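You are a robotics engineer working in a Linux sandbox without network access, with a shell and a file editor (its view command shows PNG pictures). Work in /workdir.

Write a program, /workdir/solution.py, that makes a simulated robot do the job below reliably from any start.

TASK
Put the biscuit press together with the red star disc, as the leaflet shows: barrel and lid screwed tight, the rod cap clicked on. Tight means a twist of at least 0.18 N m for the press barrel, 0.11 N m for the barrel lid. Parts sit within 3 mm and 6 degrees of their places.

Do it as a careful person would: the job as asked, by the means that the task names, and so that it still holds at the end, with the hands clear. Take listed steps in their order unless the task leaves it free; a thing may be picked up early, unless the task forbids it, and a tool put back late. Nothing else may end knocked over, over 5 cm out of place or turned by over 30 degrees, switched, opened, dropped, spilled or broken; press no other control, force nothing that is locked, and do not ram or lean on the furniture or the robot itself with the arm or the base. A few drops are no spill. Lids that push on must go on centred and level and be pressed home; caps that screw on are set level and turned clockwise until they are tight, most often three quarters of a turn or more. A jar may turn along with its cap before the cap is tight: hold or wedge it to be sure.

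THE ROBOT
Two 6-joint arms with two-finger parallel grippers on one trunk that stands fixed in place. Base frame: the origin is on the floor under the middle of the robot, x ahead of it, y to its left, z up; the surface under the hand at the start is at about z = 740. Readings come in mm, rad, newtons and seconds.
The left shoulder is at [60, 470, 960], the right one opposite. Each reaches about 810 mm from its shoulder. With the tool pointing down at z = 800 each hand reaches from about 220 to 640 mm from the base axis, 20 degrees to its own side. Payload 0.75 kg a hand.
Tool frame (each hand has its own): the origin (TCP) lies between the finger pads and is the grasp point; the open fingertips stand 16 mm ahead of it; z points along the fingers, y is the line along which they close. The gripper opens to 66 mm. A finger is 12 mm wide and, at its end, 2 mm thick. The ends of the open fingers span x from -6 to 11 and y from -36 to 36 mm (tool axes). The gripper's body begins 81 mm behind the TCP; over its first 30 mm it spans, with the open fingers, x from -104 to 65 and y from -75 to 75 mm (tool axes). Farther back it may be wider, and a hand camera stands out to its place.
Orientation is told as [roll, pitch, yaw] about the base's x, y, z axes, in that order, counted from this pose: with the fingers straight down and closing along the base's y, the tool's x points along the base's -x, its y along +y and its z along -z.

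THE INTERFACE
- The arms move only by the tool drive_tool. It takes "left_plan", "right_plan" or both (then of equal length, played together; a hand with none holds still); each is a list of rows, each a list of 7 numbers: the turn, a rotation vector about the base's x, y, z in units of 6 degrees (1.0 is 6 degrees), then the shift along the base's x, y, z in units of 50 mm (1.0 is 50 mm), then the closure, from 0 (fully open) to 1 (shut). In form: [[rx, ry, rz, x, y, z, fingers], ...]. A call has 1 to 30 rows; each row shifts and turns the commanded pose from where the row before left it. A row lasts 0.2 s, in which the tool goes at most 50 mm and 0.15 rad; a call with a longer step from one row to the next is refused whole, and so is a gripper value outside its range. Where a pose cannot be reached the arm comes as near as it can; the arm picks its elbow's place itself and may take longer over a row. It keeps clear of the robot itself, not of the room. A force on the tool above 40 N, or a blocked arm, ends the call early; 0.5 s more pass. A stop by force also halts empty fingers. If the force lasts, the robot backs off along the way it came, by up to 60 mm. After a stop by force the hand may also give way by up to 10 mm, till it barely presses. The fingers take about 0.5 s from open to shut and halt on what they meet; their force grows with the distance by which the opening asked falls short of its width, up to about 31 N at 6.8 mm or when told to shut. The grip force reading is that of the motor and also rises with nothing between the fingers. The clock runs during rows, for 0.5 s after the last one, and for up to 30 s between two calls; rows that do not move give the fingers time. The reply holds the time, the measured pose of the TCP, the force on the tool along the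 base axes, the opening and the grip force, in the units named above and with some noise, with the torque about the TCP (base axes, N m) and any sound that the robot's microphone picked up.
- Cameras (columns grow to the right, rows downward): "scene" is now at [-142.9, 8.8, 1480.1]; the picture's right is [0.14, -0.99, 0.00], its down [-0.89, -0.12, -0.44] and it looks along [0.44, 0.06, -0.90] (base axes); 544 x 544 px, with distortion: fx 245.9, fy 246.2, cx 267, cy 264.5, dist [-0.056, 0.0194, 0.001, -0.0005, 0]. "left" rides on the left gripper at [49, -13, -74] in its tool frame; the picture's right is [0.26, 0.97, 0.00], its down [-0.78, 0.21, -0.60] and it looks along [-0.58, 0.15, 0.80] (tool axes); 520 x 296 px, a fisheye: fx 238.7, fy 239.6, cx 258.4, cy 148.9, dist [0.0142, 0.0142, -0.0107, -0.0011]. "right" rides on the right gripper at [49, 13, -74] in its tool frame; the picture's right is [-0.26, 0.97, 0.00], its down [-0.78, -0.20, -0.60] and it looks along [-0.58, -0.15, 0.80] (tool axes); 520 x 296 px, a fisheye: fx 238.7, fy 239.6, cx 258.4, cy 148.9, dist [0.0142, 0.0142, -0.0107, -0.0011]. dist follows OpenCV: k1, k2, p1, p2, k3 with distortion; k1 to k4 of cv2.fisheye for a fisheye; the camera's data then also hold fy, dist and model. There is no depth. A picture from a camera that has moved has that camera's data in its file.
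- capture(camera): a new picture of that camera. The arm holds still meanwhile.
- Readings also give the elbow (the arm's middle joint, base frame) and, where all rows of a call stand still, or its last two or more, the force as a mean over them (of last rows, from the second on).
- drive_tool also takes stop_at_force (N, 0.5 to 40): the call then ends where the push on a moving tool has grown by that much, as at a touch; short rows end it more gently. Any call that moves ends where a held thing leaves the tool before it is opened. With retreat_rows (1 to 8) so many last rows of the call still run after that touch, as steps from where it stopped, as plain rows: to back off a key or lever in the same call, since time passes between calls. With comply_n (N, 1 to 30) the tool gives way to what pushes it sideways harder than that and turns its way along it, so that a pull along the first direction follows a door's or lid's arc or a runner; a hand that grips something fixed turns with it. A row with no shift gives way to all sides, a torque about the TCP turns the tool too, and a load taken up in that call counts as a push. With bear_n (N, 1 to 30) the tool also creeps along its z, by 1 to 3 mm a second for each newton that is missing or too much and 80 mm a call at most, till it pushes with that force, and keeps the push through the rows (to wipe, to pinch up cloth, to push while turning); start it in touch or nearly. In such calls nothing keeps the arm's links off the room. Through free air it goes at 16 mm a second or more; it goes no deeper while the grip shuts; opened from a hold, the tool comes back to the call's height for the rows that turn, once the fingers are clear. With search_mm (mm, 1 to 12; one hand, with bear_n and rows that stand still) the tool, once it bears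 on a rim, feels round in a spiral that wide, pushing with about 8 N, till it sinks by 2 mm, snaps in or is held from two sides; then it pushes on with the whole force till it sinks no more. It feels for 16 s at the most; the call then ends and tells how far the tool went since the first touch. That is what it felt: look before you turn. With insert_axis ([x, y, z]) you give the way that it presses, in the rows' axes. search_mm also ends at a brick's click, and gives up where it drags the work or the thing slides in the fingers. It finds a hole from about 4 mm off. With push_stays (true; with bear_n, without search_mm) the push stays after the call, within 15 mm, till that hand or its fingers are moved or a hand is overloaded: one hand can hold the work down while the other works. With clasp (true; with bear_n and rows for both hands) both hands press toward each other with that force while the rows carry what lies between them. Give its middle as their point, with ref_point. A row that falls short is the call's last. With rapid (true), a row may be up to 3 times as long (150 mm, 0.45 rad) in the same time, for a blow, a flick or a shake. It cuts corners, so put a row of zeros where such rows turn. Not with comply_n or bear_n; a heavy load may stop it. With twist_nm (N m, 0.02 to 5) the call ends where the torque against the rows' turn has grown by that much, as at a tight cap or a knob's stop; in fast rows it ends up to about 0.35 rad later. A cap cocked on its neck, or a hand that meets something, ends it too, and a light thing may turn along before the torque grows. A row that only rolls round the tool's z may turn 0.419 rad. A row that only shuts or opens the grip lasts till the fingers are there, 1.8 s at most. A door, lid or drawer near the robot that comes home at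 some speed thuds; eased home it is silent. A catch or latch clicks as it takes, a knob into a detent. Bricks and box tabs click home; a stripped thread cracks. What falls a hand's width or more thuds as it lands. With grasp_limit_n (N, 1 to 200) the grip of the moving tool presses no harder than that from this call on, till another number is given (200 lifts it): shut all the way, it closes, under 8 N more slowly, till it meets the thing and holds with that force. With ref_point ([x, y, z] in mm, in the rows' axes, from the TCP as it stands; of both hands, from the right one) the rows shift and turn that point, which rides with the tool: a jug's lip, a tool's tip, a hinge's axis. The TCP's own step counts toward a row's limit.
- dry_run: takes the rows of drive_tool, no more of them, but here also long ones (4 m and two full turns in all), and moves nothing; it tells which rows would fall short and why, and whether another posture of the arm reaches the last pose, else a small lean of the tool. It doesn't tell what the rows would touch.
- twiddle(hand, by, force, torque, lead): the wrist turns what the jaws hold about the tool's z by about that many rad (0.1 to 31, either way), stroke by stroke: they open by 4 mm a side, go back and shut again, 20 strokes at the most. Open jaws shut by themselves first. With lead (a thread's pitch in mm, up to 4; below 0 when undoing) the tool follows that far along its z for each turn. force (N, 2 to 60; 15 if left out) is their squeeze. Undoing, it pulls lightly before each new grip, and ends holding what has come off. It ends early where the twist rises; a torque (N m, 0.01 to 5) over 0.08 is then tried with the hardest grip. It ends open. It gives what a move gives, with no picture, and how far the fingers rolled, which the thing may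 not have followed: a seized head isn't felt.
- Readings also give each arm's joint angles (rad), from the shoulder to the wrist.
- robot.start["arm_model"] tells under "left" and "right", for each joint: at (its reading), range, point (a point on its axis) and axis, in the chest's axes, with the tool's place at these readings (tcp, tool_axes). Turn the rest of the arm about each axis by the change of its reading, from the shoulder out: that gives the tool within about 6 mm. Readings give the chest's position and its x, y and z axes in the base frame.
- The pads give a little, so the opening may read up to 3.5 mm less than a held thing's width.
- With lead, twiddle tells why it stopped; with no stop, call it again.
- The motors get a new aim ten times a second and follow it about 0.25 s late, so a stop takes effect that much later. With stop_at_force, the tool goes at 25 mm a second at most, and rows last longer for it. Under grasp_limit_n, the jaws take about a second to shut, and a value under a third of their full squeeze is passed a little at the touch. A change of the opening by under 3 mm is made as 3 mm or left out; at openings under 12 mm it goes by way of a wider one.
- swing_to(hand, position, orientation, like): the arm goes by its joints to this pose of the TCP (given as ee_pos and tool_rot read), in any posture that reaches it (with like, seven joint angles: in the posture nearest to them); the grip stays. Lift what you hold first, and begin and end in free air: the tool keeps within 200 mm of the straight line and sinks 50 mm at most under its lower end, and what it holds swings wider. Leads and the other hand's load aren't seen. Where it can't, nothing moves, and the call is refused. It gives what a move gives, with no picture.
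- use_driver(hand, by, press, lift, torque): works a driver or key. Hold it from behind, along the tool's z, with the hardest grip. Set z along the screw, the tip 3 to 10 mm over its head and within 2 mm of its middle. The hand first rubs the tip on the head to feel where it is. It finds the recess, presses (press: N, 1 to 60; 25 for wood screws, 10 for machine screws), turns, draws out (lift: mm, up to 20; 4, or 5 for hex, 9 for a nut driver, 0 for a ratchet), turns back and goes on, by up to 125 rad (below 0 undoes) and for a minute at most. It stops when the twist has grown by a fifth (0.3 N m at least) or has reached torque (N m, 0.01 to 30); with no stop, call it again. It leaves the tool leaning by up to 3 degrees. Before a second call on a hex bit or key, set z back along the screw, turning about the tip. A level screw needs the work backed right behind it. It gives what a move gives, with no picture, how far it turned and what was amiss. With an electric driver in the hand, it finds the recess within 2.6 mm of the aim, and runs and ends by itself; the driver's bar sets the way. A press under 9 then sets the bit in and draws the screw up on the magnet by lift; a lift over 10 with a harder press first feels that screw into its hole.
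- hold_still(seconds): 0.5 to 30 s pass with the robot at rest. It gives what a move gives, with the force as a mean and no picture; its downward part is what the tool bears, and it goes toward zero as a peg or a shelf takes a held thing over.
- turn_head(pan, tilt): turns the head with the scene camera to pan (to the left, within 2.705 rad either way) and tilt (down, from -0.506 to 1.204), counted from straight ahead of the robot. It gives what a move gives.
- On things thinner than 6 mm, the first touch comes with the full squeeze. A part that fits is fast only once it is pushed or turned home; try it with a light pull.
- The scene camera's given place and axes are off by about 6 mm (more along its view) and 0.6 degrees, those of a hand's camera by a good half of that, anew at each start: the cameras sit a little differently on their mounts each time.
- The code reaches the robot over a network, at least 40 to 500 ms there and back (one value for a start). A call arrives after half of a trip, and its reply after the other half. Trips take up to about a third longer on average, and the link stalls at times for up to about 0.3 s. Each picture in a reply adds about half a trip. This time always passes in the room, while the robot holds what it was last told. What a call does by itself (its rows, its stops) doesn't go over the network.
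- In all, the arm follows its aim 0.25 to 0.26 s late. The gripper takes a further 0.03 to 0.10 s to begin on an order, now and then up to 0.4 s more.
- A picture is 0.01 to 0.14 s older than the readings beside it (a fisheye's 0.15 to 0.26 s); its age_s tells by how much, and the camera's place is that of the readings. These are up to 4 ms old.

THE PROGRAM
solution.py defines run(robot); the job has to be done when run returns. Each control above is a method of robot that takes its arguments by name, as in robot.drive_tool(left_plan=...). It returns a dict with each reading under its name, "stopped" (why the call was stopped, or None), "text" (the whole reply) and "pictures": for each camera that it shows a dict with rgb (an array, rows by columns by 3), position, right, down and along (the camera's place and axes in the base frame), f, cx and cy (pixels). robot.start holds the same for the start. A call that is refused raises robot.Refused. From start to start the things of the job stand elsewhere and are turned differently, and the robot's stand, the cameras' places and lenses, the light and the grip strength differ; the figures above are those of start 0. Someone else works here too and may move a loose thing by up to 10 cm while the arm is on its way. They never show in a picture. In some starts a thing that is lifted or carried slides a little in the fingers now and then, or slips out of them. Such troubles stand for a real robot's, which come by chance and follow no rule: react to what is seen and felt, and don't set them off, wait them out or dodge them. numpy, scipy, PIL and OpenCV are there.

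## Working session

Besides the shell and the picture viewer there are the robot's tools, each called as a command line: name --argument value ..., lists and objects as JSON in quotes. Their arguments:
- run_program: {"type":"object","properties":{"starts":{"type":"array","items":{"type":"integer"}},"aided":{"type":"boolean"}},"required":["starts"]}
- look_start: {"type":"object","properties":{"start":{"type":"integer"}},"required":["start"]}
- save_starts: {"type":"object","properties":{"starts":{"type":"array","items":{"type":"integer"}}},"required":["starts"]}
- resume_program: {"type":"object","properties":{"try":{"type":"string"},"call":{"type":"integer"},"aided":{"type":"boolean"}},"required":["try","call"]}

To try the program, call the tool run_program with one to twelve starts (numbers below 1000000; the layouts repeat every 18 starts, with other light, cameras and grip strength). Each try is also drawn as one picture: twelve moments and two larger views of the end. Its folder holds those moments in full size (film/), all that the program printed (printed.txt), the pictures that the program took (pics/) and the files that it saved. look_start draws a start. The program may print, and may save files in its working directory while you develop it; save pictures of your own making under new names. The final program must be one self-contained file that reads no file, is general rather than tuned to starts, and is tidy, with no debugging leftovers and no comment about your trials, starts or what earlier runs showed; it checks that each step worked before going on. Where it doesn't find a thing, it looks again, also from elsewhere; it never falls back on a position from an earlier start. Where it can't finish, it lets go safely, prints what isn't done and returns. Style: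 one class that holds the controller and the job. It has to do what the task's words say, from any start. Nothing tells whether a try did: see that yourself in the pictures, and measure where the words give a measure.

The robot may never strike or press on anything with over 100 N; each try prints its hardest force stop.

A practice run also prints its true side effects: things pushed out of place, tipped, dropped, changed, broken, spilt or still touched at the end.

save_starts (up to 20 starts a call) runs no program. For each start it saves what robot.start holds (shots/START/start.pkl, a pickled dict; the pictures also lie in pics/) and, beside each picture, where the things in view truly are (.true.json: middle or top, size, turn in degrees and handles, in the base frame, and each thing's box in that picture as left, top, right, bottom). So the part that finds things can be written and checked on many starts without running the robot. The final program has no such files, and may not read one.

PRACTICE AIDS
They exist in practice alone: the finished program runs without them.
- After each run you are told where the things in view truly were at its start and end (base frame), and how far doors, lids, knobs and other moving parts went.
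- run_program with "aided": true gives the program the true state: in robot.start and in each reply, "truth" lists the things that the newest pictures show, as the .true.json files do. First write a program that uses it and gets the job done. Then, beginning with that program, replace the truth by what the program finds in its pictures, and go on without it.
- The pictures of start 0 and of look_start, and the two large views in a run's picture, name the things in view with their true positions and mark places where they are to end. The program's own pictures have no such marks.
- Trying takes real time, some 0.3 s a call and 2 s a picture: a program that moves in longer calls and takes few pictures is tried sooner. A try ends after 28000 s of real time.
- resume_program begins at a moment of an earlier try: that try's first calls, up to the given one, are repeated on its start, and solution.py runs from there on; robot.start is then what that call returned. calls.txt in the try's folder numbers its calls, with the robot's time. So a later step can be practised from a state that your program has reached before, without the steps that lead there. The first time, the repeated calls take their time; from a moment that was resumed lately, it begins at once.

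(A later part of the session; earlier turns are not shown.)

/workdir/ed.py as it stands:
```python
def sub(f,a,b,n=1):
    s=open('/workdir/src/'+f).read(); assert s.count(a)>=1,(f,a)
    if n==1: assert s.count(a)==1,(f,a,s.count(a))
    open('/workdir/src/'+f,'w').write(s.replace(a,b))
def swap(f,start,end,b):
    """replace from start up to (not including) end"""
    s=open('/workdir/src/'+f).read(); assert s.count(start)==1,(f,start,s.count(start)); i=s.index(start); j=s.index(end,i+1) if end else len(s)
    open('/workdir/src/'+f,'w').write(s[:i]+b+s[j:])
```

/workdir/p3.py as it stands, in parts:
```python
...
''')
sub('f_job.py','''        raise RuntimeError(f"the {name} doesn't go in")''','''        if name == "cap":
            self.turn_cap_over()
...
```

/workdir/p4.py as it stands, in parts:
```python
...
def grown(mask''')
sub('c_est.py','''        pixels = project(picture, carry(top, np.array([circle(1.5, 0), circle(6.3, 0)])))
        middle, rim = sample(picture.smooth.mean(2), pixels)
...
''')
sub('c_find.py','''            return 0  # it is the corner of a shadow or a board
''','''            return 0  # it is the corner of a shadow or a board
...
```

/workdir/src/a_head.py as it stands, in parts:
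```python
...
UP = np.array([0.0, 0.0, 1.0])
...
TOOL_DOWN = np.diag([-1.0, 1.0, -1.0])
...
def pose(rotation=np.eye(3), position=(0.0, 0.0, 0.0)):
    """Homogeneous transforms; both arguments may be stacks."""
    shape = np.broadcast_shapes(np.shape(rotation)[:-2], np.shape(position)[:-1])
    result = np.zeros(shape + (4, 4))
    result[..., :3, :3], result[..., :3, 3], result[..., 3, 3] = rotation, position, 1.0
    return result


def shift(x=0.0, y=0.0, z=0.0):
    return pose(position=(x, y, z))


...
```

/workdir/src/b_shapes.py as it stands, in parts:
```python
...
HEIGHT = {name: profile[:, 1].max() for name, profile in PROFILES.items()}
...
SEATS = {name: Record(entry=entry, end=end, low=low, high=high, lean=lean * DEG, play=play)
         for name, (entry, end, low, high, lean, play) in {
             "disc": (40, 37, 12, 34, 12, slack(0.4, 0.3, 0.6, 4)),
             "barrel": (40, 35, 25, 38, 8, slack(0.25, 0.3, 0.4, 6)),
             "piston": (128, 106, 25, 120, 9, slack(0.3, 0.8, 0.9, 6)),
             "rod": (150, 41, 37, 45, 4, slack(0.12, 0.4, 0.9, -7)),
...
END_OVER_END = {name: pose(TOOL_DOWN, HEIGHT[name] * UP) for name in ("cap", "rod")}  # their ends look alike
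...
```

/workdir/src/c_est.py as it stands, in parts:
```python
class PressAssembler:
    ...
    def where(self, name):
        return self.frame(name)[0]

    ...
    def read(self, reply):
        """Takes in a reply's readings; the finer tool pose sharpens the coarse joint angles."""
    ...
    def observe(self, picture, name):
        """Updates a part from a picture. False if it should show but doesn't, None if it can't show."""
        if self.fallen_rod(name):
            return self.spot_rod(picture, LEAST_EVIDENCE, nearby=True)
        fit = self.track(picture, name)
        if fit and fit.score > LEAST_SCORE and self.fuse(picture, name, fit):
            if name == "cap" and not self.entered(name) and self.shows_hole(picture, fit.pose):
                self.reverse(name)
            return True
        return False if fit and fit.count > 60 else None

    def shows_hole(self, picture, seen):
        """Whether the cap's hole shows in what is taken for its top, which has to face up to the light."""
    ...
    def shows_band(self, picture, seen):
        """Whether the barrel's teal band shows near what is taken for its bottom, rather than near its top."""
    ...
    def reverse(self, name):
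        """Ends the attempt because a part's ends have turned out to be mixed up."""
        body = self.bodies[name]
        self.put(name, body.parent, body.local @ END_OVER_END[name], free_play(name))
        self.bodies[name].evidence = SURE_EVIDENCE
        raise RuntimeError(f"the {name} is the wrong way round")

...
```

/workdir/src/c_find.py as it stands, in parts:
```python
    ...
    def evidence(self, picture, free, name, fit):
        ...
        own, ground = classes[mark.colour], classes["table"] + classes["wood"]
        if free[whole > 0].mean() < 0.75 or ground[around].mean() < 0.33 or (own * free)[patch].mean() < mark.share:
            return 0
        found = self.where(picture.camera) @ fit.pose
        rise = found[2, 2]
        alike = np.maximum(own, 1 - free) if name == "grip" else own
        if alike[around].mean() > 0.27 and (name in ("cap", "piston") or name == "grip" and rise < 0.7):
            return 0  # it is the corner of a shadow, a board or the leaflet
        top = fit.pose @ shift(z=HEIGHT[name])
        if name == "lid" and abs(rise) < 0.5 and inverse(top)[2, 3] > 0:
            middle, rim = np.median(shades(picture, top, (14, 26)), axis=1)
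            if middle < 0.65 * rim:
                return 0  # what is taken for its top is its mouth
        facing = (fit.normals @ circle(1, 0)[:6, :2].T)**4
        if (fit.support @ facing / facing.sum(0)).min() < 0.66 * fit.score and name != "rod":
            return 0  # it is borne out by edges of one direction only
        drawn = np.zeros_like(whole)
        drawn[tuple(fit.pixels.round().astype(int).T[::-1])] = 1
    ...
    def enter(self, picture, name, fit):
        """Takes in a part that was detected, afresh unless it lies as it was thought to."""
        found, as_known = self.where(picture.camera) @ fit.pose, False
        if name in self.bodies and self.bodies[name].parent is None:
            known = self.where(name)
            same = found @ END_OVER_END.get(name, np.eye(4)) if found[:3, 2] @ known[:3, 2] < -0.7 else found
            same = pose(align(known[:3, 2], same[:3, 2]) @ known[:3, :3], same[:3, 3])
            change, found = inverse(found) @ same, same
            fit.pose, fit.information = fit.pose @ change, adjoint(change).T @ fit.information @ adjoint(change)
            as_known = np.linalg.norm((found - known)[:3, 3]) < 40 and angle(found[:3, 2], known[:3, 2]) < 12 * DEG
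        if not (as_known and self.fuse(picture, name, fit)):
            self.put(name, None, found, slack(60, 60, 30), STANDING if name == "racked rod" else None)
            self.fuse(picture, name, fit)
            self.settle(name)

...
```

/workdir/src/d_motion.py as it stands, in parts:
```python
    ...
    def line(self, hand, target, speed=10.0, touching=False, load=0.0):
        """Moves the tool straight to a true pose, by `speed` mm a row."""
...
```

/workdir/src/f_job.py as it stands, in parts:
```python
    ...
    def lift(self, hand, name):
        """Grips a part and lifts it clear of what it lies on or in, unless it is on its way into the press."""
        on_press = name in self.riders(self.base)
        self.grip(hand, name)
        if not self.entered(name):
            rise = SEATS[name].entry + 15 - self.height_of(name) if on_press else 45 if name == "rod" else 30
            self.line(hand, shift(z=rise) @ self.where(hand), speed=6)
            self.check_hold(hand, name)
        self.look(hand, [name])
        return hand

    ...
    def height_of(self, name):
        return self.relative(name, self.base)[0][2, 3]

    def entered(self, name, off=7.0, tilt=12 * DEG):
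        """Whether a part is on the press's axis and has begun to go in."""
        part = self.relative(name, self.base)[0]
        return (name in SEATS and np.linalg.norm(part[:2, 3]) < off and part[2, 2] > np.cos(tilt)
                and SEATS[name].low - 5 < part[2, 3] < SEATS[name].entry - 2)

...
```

```bash
cd /workdir && cat src/a_head.py src/d_motion.py; tail -20 src/b_shapes.py
```

```text
"""Assembles the biscuit press with two soft-jointed arms and their hand cameras."""
from itertools import chain, product
from types import SimpleNamespace as Record

import cv2
import numpy as np
from scipy.spatial import ConvexHull
from scipy.spatial.transform import Rotation

HANDS = ("left", "right")
OTHER = {"left": "right", "right": "left"}
UP = np.array([0.0, 0.0, 1.0])
DEG = np.pi / 180
TABLE_Z = 740.0
BOARD_Z = 748.0
OPEN = 66.0
HOVER = 2.5  # how high a part is lined up over a mouth
STROKE = 2.6  # how far the wrist rolls either way
PLATE_X, PLATE_Z = 175.0, 846.0  # the front edge of the plate that carries the arms

# Arm geometry (mm, rad). Joints: waist, shoulder, elbow, forearm roll, wrist pitch, wrist roll.
UPPER_ARM, FOREARM, HAND_LENGTH, UPPER_ARM_RISE = 305.84, 300.0, 199.74, 1.3748
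JOINT_LOW = np.array([-3.054, -1.815, 0.035, -3.054, -1.832, -3.054])
JOINT_HIGH = np.array([3.054, 1.221, 3.106, 3.054, 2.199, 3.054])
ZERO_ERROR = np.array([0.9, 0.9, 1.1, 2.5, 2.5, 2.5]) * DEG
JOINT_DRIFT = np.array([0.08, 0.2, 0.2, 0.3, 0.3, 0.2]) * DEG
SAG = np.array([0.0, -0.015, -0.008, 0.0, 0.001, 0.0])
STIFFNESS = np.array([100.0, 170.0, 230.0, 30.0, 60.0, 15.0])  # N m / rad
TOOL_DOWN = np.diag([-1.0, 1.0, -1.0])
END_TO_TOOL = np.array([[0.0, 0.0, 1.0], [0.0, 1.0, 0.0], [-1.0, 0.0, 0.0]])

LEAST_SCORE, GOOD_SCORE = 0.28, 0.4  # the share of a model's edge points that find an edge
MANY_POINTS = 80  # a fit with fewer edge points can't show that a part has moved
LEAST_EVIDENCE, GOOD_EVIDENCE, SURE_EVIDENCE = 0.3, 0.42, 0.5
ATTEMPTS = 8


def unit(v):
    v = np.asarray(v, float)
    return v / (np.linalg.norm(v, axis=-1, keepdims=True) + 1e-12)


def turn(vector):
    return Rotation.from_rotvec(vector).as_matrix()


def turn_vector(matrix):
    return Rotation.from_matrix(matrix).as_rotvec()


def pose(rotation=np.eye(3), position=(0.0, 0.0, 0.0)):
    """Homogeneous transforms; both arguments may be stacks."""
    shape = np.broadcast_shapes(np.shape(rotation)[:-2], np.shape(position)[:-1])
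    result = np.zeros(shape + (4, 4))
    result[..., :3, :3], result[..., :3, 3], result[..., 3, 3] = rotation, position, 1.0
    return result


def shift(x=0.0, y=0.0, z=0.0):
    return pose(position=(x, y, z))


def nudge(delta):
    """The transform of a small shift and turn, given as six numbers."""
    return pose(turn(delta[3:]), delta[:3])


def difference(a, b):
    """The six numbers that nudge pose a onto pose b."""
    gap = inverse(a) @ b
    return np.r_[gap[:3, 3], turn_vector(gap[:3, :3])]


def with_noise(information, covariance):
    """The information that is left of a measurement once noise is added to it."""
    return np.linalg.solve(np.eye(len(covariance)) + information @ covariance, information)


def inverse(transform):
    back = np.swapaxes(transform[..., :3, :3], -1, -2)
    return pose(back, -(back @ transform[..., :3, 3:])[..., 0])


def carry(transform, points):
    return points @ np.swapaxes(transform[..., :3, :3], -1, -2) + transform[..., None, :3, 3]


def adjoint(transform):
    rotation = transform[:3, :3]
    lever = np.cross(transform[:3, 3], rotation.T).T
    return np.block([[rotation, lever], [np.zeros((3, 3)), rotation]])


def align(a, b):
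    """The shortest rotation that takes direction a to direction b."""
    normal = np.cross(a, b)
    if np.linalg.norm(normal) < 1e-9:
        normal = np.cross(a, [0.6, 0.8, 0.0]) * 1e-9
    return turn(unit(normal * 1e9) * np.arctan2(np.linalg.norm(normal), np.dot(a, b)))


def angle(a, b):
    return np.arccos(np.clip((unit(a) * unit(b)).sum(-1), -1, 1))


def links(shoulder, q):
    """Elbow, wrist, tool pose and forearm axes for a stack of joint vectors."""
    q = np.asarray(q)
    upper = Rotation.from_euler("ZY", np.stack([q[..., 0], q[..., 1] - UPPER_ARM_RISE], -1))
    fore = Rotation.from_euler("ZY", np.stack([q[..., 0], q[..., 1] + q[..., 2] - np.pi / 2], -1))
    end = (fore * Rotation.from_euler("XYX", q[..., 3:])).as_matrix()
    fore = fore.as_matrix()
    elbow = shoulder + UPPER_ARM * upper.as_matrix()[..., 0]
    wrist = elbow + FOREARM * fore[..., 0]
    return elbow, wrist, pose(end @ END_TO_TOOL, wrist + HAND_LENGTH * end[..., 0]), fore


def forward(shoulder, q):
    return links(shoulder, q)[2]


def joint_twists(shoulder, q):
    """6 x 6: the tool's twist about the base origin for a turn of each joint."""
    elbow, wrist, tool, fore = links(shoulder, q)
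    pitch = turn(fore[:, 0] * q[3]) @ fore[:, 1]
    axes = np.array([UP, fore[:, 1], fore[:, 1], fore[:, 0], pitch, tool[:3, 2]])
    points = np.array([shoulder, shoulder, elbow, wrist, wrist, wrist])
    return np.vstack([np.cross(points, axes).T, axes.T])


def solve_arm(shoulder, tool):
    """Both wrist postures (..., 2, 6) for a stack of tool poses; the elbow is up."""
    arm = tool[..., :3, 3] - HAND_LENGTH * tool[..., :3, 2] - shoulder
    span = np.clip(np.linalg.norm(arm, axis=-1), 20, UPPER_ARM + FOREARM - 0.01)
    rise = np.arctan2(arm[..., 2], np.hypot(arm[..., 0], arm[..., 1]))
    upper = rise + np.arccos((span**2 + UPPER_ARM**2 - FOREARM**2) / (2 * span * UPPER_ARM))
    lower = rise - np.arccos((span**2 + FOREARM**2 - UPPER_ARM**2) / (2 * span * FOREARM))
    waist = np.arctan2(arm[..., 1], arm[..., 0])
    fore = Rotation.from_euler("ZY", np.stack([waist, -lower], -1).reshape(-1, 2)).as_matrix()
    fore = fore.reshape(waist.shape + (3, 3))
    m = np.swapaxes(fore, -1, -2) @ tool[..., :3, :3] @ END_TO_TOOL.T
    big = [waist, UPPER_ARM_RISE - upper, np.pi / 2 - UPPER_ARM_RISE + upper - lower]
    postures = [big + [np.arctan2(s * m[..., 1, 0], -s * m[..., 2, 0]),
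                       s * np.arccos(np.clip(m[..., 0, 0], -1, 1)),
                       np.arctan2(s * m[..., 0, 1], s * m[..., 0, 2])] for s in (1, -1)]
    return np.stack([np.stack(p, -1) for p in postures], -2)


def dead_band(shoulder, q):
    """How far each joint's aim must lead it before friction lets it move."""
    elbow, wrist, tool, _ = links(shoulder, q)
    masses = 0.6 * elbow + 0.75 * wrist + 0.7 * (tool[..., :3, 3] - 110 * tool[..., :3, 2])
    load = 9.81e-3 * np.linalg.norm((masses - 2.05 * shoulder)[..., :2], axis=-1)
    band = np.zeros(np.shape(q)) + [1.9, 4.5, 6.3, 1.8, 2.6, 1.0]
    band[..., 1] += 2.1 * load
    return band * 1e-3

    # ---- Motion

    def send(self, hand, rows):
        for first in range(0, len(rows), 30):
            self.read(self.robot.drive_tool(**{hand + "_plan": rows[first:first + 30]}))
            if self.reply["stopped"]:
                break
        return self.reply["stopped"]

    def aim_along(self, hand, aims):
        """Moves the joints' aims through the given ones, a row for each."""
        arm = self.arms[hand]
        poses = forward(arm.shoulder, np.array([arm.aim, *aims]))
        rows = []
        for a, b in zip(poses, poses[1:]):
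            spin, step = turn_vector(b[:3, :3] @ a[:3, :3].T), b[:3, 3] - a[:3, 3]
            count = int(max(np.linalg.norm(spin) / 0.145, np.linalg.norm(step) / 48)) + 1
            rows += [[*(spin / (6 * DEG * count)).tolist(), *(step / (50 * count)).tolist(), arm.closure]] * count
        stopped = self.send(hand, rows)
        arm.aim = arm.q + arm.bias if stopped else aims[-1]
        return stopped

    def drive(self, hand, path, touching=False, load=0.0):
        """Leads the joints along a path of readings, aiming ahead by what their friction takes up.

        In free air the aim returns to the middle of the dead band at the end, so the arm can't creep.
        """
        arm = self.arms[hand]
        path = np.vstack([arm.q, path])
        bands = dead_band(arm.shoulder, path)
        leads = [np.clip(arm.aim - arm.q - arm.bias, -bands[0], bands[0])]
        for step, band in zip(np.diff(path, axis=0), bands[1:]):
            leads.append(np.where(np.abs(step) > 2e-4, np.sign(step) * band, leads[-1]))
        aims = list(path + arm.bias + np.array([leads[1], *leads[1:]]) + load)
        aims += [aims[-1]] * 2 + [aims[-1] if touching else path[-1] + arm.bias]
        stopped = self.aim_along(hand, aims)
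        if not stopped and not touching:
            lag = aims[-2] - arm.q
            moved = (np.abs(arm.q - path[0]) > 2e-3) & ((arm.q - path[0]) * leads[-1] > 0)
            bias = lag - np.where(moved, leads[-1], np.clip(lag - arm.bias, -bands[-1], bands[-1]))
            gain = np.where(moved & (np.abs(path[-1] - path[0]).max() < 0.15), 0.4, 1)
            bias = arm.bias + gain * (bias - arm.bias)
            arm.bias = np.clip(bias, SAG - 0.035, SAG + 0.035)
            arm.aim = arm.aim + arm.bias - bias
        return stopped

    def relax(self, hand):
        """Takes the load off a hand that presses on something."""
        arm = self.arms[hand]
        self.aim_along(hand, np.linspace(arm.aim, arm.q + arm.bias, 4)[1:])

    def rates(self, hand, point):
        """3 x 6: how a point that rides with the tool moves for a turn of each joint."""
        return (adjoint(shift(*-point)) @ self.frame(hand)[1][:, self.arms[hand].at][:, :6])[:3]

    def share(self, hand, point):
        """How far each joint's aim must lead it for a push of one newton straight down at a point."""
        return -self.rates(hand, point)[2] * 1e-3 / STIFFNESS

    def push(self, hand):
        return self.reply[hand + "_ft_force"][2]

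    def press(self, hand, point, force, lowest):
        """Presses straight down at a point, each joint by its share, until the tool sinks to a height."""
        arm = self.arms[hand]
        share = self.share(hand, point)
        for _ in range(12):
            missing = force - self.push(hand)
            if missing < 0.1 * force or self.where(hand)[2, 3] < lowest:
                break
            aim = arm.aim + share * min(missing, 10 if self.push(hand) < 18 else 5)
            if self.aim_along(hand, [(arm.aim + aim) / 2] + [aim] * 4):
                break

    def postures(self, hand, tools):
        """The joint readings (..., 2, 6) that bring the tool to true poses, and how well they suit."""
        arm = self.arms[hand]
        true = solve_arm(arm.shoulder, tools)
        q = true - arm.error[:6]
        wrist = tools[..., :3, 3] - HAND_LENGTH * tools[..., :3, 2] - arm.shoulder
        span = np.linalg.norm(wrist, axis=-1)[..., None]
        room = np.minimum(q - JOINT_LOW, JOINT_HIGH - q).min(-1)
        bend = np.abs(true[..., 4])
        cost = (np.maximum(span - 550, 0) / 25)**2 + (np.maximum(0.5 - bend, 0) / 0.15)**2
        cost += (np.maximum(0.35 - room, 0) / 0.2)**2 + 0.25 * np.maximum(np.abs(q[..., 3]) - 1, 0)**2
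        cramped = np.linalg.norm(wrist[..., :2], axis=-1)[..., None] < 170
        return q, np.where((span > 597) | (room < 0.06) | (bend < 0.12) | cramped, np.inf, cost)

    def nearest_posture(self, hand, tool, near):
        both = self.postures(hand, tool)[0]
        both += 2 * np.pi * np.round((near - both) / (2 * np.pi))
        return both[np.abs(both - near).sum(1).argmin()]

    def line(self, hand, target, speed=10.0, touching=False, load=0.0):
        """Moves the tool straight to a true pose, by `speed` mm a row."""
        arm, start = self.arms[hand], self.where(hand)
        gap = difference(start, target)
        count = int(max(np.linalg.norm(gap[:3]), 100 * np.linalg.norm(gap[3:])) / speed) + 1
        path = [arm.q]
        for share in np.arange(1, count + 1) / count:
            path.append(self.nearest_posture(hand, start @ nudge(share * gap), path[-1] + arm.error[6:])
                        - arm.error[6:])
        return self.drive(hand, np.clip(path[1:], JOINT_LOW, JOINT_HIGH), touching, load)

    def trim(self, hand, target, point, tolerance, height_weight=0.4):
        """Takes out what is left between tool and target at a point of the tool, by few joints, until it is blocked."""
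        arm = self.arms[hand]
        weights = np.array([1, 1, height_weight, 25, 25, 8])
        for _ in range(8):
            tool, twists = self.frame(hand)
            here, there = carry(tool, point[None])[0], carry(target, point[None])[0]
            gap = weights * np.r_[there - here, turn_vector(target[:3, :3] @ tool[:3, :3].T)]
            if np.linalg.norm(gap[:2]) < tolerance and np.linalg.norm(gap[2:]) < tolerance + 0.5:
                return
            rates = weights[:, None] * (adjoint(shift(*-here)) @ twists[:, arm.at][:, :6])
            for joints in ([3, 4], [0, 3, 4, 5], [0, 1, 3, 4, 5], [0, 2, 3, 4, 5], list(range(6))):
                step = np.zeros(6)
                step[joints] = np.linalg.lstsq(rates[:, joints], gap, rcond=None)[0]
                left = gap - rates @ step
                if np.linalg.norm(left[:2]) < tolerance / 2 and np.linalg.norm(left[2:]) < tolerance + 0.3:
                    break
            step *= np.abs(step) > 7e-4
            step *= min(1, 0.1 / (np.abs(step).max() + 1e-9))
            bias = arm.bias
            stopped = self.drive(hand, np.clip(arm.q + step, JOINT_LOW, JOINT_HIGH))
            if stopped or np.linalg.norm(self.reply[hand + "_ft_force"]) > 12:
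                arm.bias = bias
                return self.relax(hand)

    def touch_down(self, hand):
        """Lowers the fingertips until they rest on what is under them."""
        for _ in range(4):
            before = self.where(hand)
            self.line(hand, shift(z=-6) @ before, speed=2, touching=True)
            self.trace('touch', self.where(hand)[:3, 3] - before[:3, 3], self.reply[hand + "_ft_force"])
            if self.where(hand)[2, 3] > before[2, 3] - 3:
                break
        self.relax(hand)

    def swing(self, hand, q):
        """Goes by the joints; the robot's own swing takes the wrist through its straight posture."""
        arm = self.arms[hand]
        path = np.linspace(arm.q, q, int(np.abs(q - arm.q).max() / 0.06) + 2)[1:]
        straight = np.flatnonzero(np.abs(path[:, 4]) < 0.15)
        if len(straight):
            if straight[0]:
                self.drive(hand, path[:straight[0]])
            last = min(straight[-1] + 1, len(path) - 1)
            for i in [*range(straight[0] + 6, last, 6), last]:
                self.swing_by_robot(hand, path[i])
            path = path[last:]
        return self.drive(hand, path)

    def swing_by_robot(self, hand, q):
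        arm = self.arms[hand]
        q = q + arm.bias
        tool = forward(arm.shoulder, q)
        orientation = Rotation.from_matrix(tool[:3, :3] @ TOOL_DOWN).as_euler("xyz")
        self.read(self.robot.swing_to(hand=hand, position=tool[:3, 3].tolist(), orientation=orientation.tolist(),
                                      like=np.insert(q * arm.signs, 2, 0).tolist()))
        arm.aim = q

    def set_fingers(self, hand, width):
        arm, closure = self.arms[hand], float(np.clip(1 - width / OPEN, 0, 1))
        if closure != arm.closure:
            arm.closure = closure
            self.send(hand, [[0.0] * 6 + [closure]] * 3)
                      for height in (80, 110, 50, 20)] + SPARE_HOLDS["rod"]

# Heights of each part's underside over the ring's foot: where it comes onto the press, the lowest that the
# hand takes it, and the range in which it sits; then the degrees by which it may lean there, and its play.
SEATS = {name: Record(entry=entry, end=end, low=low, high=high, lean=lean * DEG, play=play)
         for name, (entry, end, low, high, lean, play) in {
             "disc": (40, 37, 12, 34, 12, slack(0.4, 0.3, 0.6, 4)),
             "barrel": (40, 35, 25, 38, 8, slack(0.25, 0.3, 0.4, 6)),
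             "piston": (128, 106, 25, 120, 9, slack(0.3, 0.8, 0.9, 6)),
             "rod": (150, 41, 37, 45, 4, slack(0.12, 0.4, 0.9, -7)),
             "lid": (200, 124, 113, 127.5, 8, slack(0.25, 0.3, 0.5, 6)),
             "grip": (200, 167, 163, 171.5, 8, slack(0.2, 0.4, 0.6, 12)),
             "cap": (200, 191, 187, 198, 8, slack(0.25, 0.4, 0.6, 8)),
         }.items()}
END_OVER_END = {name: pose(TOOL_DOWN, HEIGHT[name] * UP) for name in ("cap", "rod")}  # their ends look alike
STANDING = slack(1.5, 0.07, 0.1)
BEARINGS = np.array([85, 40, 125]) * DEG  # from ahead toward its own side: where a hand watches from
SEARCH = [np.zeros(2)] * 2 + [np.sqrt(k) * np.array([np.cos(2.4 * k), np.sin(2.4 * k)]) for k in range(1, 8)]
SURVEY = ((300, 230, -6), (340, 230, 14), (300, 70, 0), (370, 340, 12), (380, 80, 20), (300, 340, -10),
          (270, 140, -18), (430, 220, 28), (330, 470, 0), (450, 430, 24), (480, 130, 30))
```

```bash
cd /workdir && python3 - <<'EOF'
exec(open('/workdir/ed.py').read())
sub('c_est.py','''            if name == "cap" and not self.entered(name) and self.shows_hole(picture, fit.pose):
                self.reverse(name)
            return True
        return False if fit and fit.count > 60 else None
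''','''            if self.looks_reversed(picture, name, fit.pose):
                self.reverse(name)
            return True
        return False if fit and fit.count > 60 else None

    def looks_reversed(self, picture, name, seen):
        if name == "cap":
            return not self.entered(name) and self.shows_hole(picture, seen)
        return name == "barrel" and self.shows_band(picture, seen)
''')
sub('b_shapes.py','''END_OVER_END = {name: pose(TOOL_DOWN, HEIGHT[name] * UP) for name in ("cap", "rod")}  # their ends look alike''',
'''END_OVER_END = {name: pose(TOOL_DOWN, HEIGHT[name] * UP) for name in ("barrel", "cap", "rod")}  # ends that look alike''')
sub('c_find.py','''        top = fit.pose @ shift(z=HEIGHT[name])
        if name == "lid"''','''        if name == "barrel" and self.shows_band(picture, fit.pose):
            return 0
        top = fit.pose @ shift(z=HEIGHT[name])
        if name == "lid"''')
sub('c_find.py','''            known = self.where(name)
            same = found @ END_OVER_END.get(name, np.eye(4)) if found[:3, 2] @ known[:3, 2] < -0.7 else found
''','''            known, over = self.where(name), END_OVER_END.get(name, np.eye(4))
            mixed_up = found[:3, 2] @ known[:3, 2] < -0.7 and not self.looks_reversed(picture, name, fit.pose @ over)
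            same = found @ over if mixed_up else found
''')
sub('f_job.py','''            rise = SEATS[name].entry + 15 - self.height_of(name) if on_press else 45 if name == "rod" else 30
            self.line(hand, shift(z=rise) @ self.where(hand), speed=6)''','''            rise = SEATS[name].entry + 15 - self.height_of(name) if on_press else 45 * (name == "rod")
            self.line(hand, shift(z=max(rise, 30)) @ self.where(hand), speed=6)''')
sub('b_shapes.py','''"rod": (150, 41, 37, 45, 4,''','''"rod": (150, 41, 37, 45, 5,''')
EOF
cat final.py; cat mk.sh; grep -n "def shades" -A12 src/b_shapes.py
```

```text
import glob,re
s=''.join(open(f).read() for f in sorted(glob.glob('/workdir/src/[a-l]_*.py')))
s=''.join(l for l in s.splitlines(True) if not re.match(r"\s*(self\.trace\(|self\.last_fit = |fit\.surprise = )",l))
s+='''

def run(robot):
    PressAssembler(robot).assemble()
'''
open('/workdir/solution.py','w').write(s); compile(s,'solution.py','exec')
print(len(s.splitlines()),'lines; longest',max(map(len,s.splitlines())))
#!/bin/bash
# mk.sh experiment.py  -> solution.py with the dev tail
cd /workdir; cat src/[a-l]_*.py src/x_dev.py $1 > solution.py; python3 -m py_compile solution.py
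265:def shades(picture, top, radii):
266-    """The brightness round circles on a face whose pose is given in the camera's frame."""
267-    return sample(picture.smooth.mean(2), project(picture, carry(top, np.array([circle(r, 0) for r in radii]))))
268-
269-
270-def grown(mask, pixels):
271-    return cv2.dilate(mask, np.ones((2 * pixels + 1,) * 2, np.uint8))
272-
273-
274-def blur(plan, radius):
275-    return cv2.GaussianBlur(plan.astype(np.float32), (0, 0), radius / CELL)
276-
277-
```

```bash
cd /workdir && python3 - <<'EOF'
exec(open('/workdir/ed.py').read())
sub('c_est.py','''            if self.looks_reversed(picture, name, fit.pose):
                self.reverse(name)
            return True
        return False if fit and fit.count > 60 else None

    def looks_reversed(self, picture, name, seen):
        if name == "cap":
            return not self.entered(name) and self.shows_hole(picture, seen)
        return name == "barrel" and self.shows_band(picture, seen)
''','''            if (name == "cap" and not self.entered(name) and self.shows_hole(picture, fit.pose)
                    or name == "barrel" and self.shows_band(picture, fit.pose)):
                self.reverse(name)
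            return True
        return False if fit and fit.count > 60 else None
''')
sub('c_find.py','''            mixed_up = found[:3, 2] @ known[:3, 2] < -0.7 and not self.looks_reversed(picture, name, fit.pose @ over)
            same = found @ over if mixed_up else found
''','''            refuted = name == "barrel" and self.shows_band(picture, fit.pose @ over)
            same = found @ over if found[:3, 2] @ known[:3, 2] < -0.7 and not refuted else found
''')
EOF
cat e7.py; ./mk.sh e7.py; sed -n 1,141p src/x_dev.py | head -80
```

```text
def run(robot):
    a = Dev(robot)
    try:
        a.assemble()
    except Exception:
        note(traceback.format_exc()); print('CRASH')
    a.done()


import pickle, time, copy, traceback
np.set_printoptions(precision=1, suppress=True, linewidth=220)
TN = {'biscuit press foot ring': 'ring', 'red star disc': 'disc', 'piston': 'piston', 'press barrel': 'barrel', 'barrel lid': 'lid', 'wooden palm grip': 'grip', 'rod cap': 'cap', 'plunger rod': 'rod', 'leaflet': 'leaflet', 'yellow round disc': 'yellow disc', 'blue flower disc': 'blue disc'}


LOG = open('log.txt', 'w', buffering=1)


def note(*a):
    print(*a, file=LOG)


class Spy:
    def __init__(s, robot):
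        s.robot, s.n, s.start, s.Refused, s.truth, s.calls = robot, 0, robot.start, robot.Refused, {}, []
        s.note(robot.start)

    def note(s, r):
        for t in r.get('truth') or []:
            if t['name'] in TN: s.truth[TN[t['name']]] = t

    def __getattr__(s, k):
        def f(**kw):
            s.n += 1
            r = getattr(s.robot, k)(**kw); s.note(r)
            s.calls.append((s.n, k, kw, {a: b for a, b in r.items() if a != 'pictures'}))
            if r.get('stopped'): note(f'  #{s.n} {k} STOPPED', r['stopped'], '|', r['text'][:200].replace('\n', ' '))
            for line in r.get('text', '').split('\n'):
                if any(w in line.lower() for w in ('sound', 'heard', 'click', 'thud', 'crack')): note(f'  #{s.n} SOUND', line[:200])
            return r
        return f


class Dev(PressAssembler):
    def __init__(s, robot):
        s.views, s.states, s.t0, s.points = [], [], time.time(), {}
        super().__init__(Spy(robot))

    def say(s, *a):
        note(f'#{s.robot.n} t{s.reply["time"]:.0f}', *[round(float(x), 2) if isinstance(x, float) else x for x in a])

    def trace(s, *a):
        if a[0] == 'CHECKPOINT':
            s.compare(*([n for n in s.bodies if n in PROFILES] if a[1] == 'survey' else s.stack())); s.checkpoint(a[1])
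        else: s.flush(); s.say(*a)
        if a[0] == 'SETBACK' and type(a[2]) is not RuntimeError: note('ODD', traceback.format_exc())
        if a[0] == 'SETBACK': s.points[f'setback{s.robot.n}'] = (s.robot.n, s.snapshot())

    def restage(s, name, places):
        s.say('RESTAGE', name); super().restage(name, places)

    def find_loose(s, name):
        s.say('FIND', name); super().find_loose(name)

    def sight_edges(s, picture, name, *a):
        super().sight_edges(picture, name, *a)
        if s.last_fit is not None: s.fits.append((name, s.last_fit.score > GOOD_SCORE, s.last_fit, np.zeros(6)))

    def find_on_press(s, name):
        r = super().find_on_press(name); f = s.last_fit
        if f is not None: s.fits.append((name, r, f, np.zeros(6)))
        s.flush(); return r

    def plan_grasp(s, name, holds, places, part=None):
        p = super().plan_grasp(name, holds, places, part)
        if getattr(s, 'loud', 0): s.say('plan', name, p.hand, f'cost {p.cost:.1f} lean {p.lean / DEG:.0f} h {p.hold.height} w {p.width}', p.q)
        return p

    def approach(s, *a):
        s.loud = True
        try: return super().approach(*a)
        finally: s.loud = False

    def grip(s, hand, name):
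        d = s.relative(name, hand)[0]; hold = s.arms[hand].hold
        s.say('grip', name, 'at', carry(d, hold.height * UP[None])[0] - hold.point, 'axis', d[:3, 2] / DEG)
        try: super().grip(hand, name)
        finally: s.say('   width', s.arms[hand].width, s.reply[hand + '_grasp_force'])
```

run_program --starts '[126]'

```text
start 126: the program ran to its end; ended at 1373 s after 581 calls; force stops 0; side effects: none; picture: runs/038_start126/film.png
truly, at the start (base frame, mm): biscuit press foot ring middle [360.0, 102.0, 760.0], turned -166.0 degrees; red star disc middle [290.0, 290.0, 760.0], turned -90.0 degrees; piston middle [470.0, 222.0, 765.0], turned -105.0 degrees; plunger rod middle [405.0, -205.0, 827.0], turned -90.0 degrees; wooden palm grip middle [277.0, -72.0, 760.0], turned -72.0 degrees; press barrel middle [424.0, 386.0, 773.0], turned -26.0 degrees; barrel lid middle [427.0, -48.0, 758.0], turned -13.0 degrees; rod cap middle [361.0, -84.0, 756.0], turned -23.0 degrees; parts board middle [350.0, -150.0, 759.0], turned -90.0 degrees; yellow round disc middle [290.0, 225.0, 760.0], turned -90.0 degrees; parts board middle [350.0, 290.0, 748.0], turned -90.0 degrees; blue flower disc middle [290.0, 355.0, 760.0], turned -90.0 degrees; leaflet middle [610.0, 70.0, 873.0], turned -90.0 degrees
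truly, at the end (base frame, mm): biscuit press foot ring middle [297.0, 50.0, 760.0], turned -13.0 degrees; plunger rod middle [297.0, 50.0, 861.0], turned 126.0 degrees; wooden palm grip middle [296.0, 49.0, 919.0], turned -130.0 degrees; press barrel middle [297.0, 50.0, 818.0], turned 73.0 degrees; barrel lid middle [297.0, 50.0, 866.0], turned 167.0 degrees; rod cap middle [297.0, 50.0, 939.0], turned -19.0 degrees; blue flower disc middle [290.0, 355.0, 760.0], turned -90.0 degrees; yellow round disc middle [290.0, 225.0, 760.0], turned -90.0 degrees; parts board middle [350.0, 290.0, 748.0], turned -90.0 degrees; parts board middle [350.0, -150.0, 759.0], turned -90.0 degrees
```

```bash
cd /workdir; grep -E 'SETBACK|RESTAGE|STOPPED|ODD|CRASH|FIND' runs/038_start126/log.txt | cut -c1-160; mkdir -p old/src_039 && cp src/*.py old/src_039/; python3 final.py; python3 -m pyflakes solution.py 2>/dev/null; grep -n "trace\|last_fit\|surprise\|true(" solution.py
```

```text
#227 t557 SETBACK fit_piston the piston isn't as it was seen
#227 t557 FIND piston
2083 lines; longest 123
873:        """Takes in a fit, unless it can't be right. One that comes as a surprise means that the part has strayed.
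894:            surprise = away @ with_noise(information, sensitivity @ self.covariance @ sensitivity.T) @ away
895:            if surprise < 25:
```

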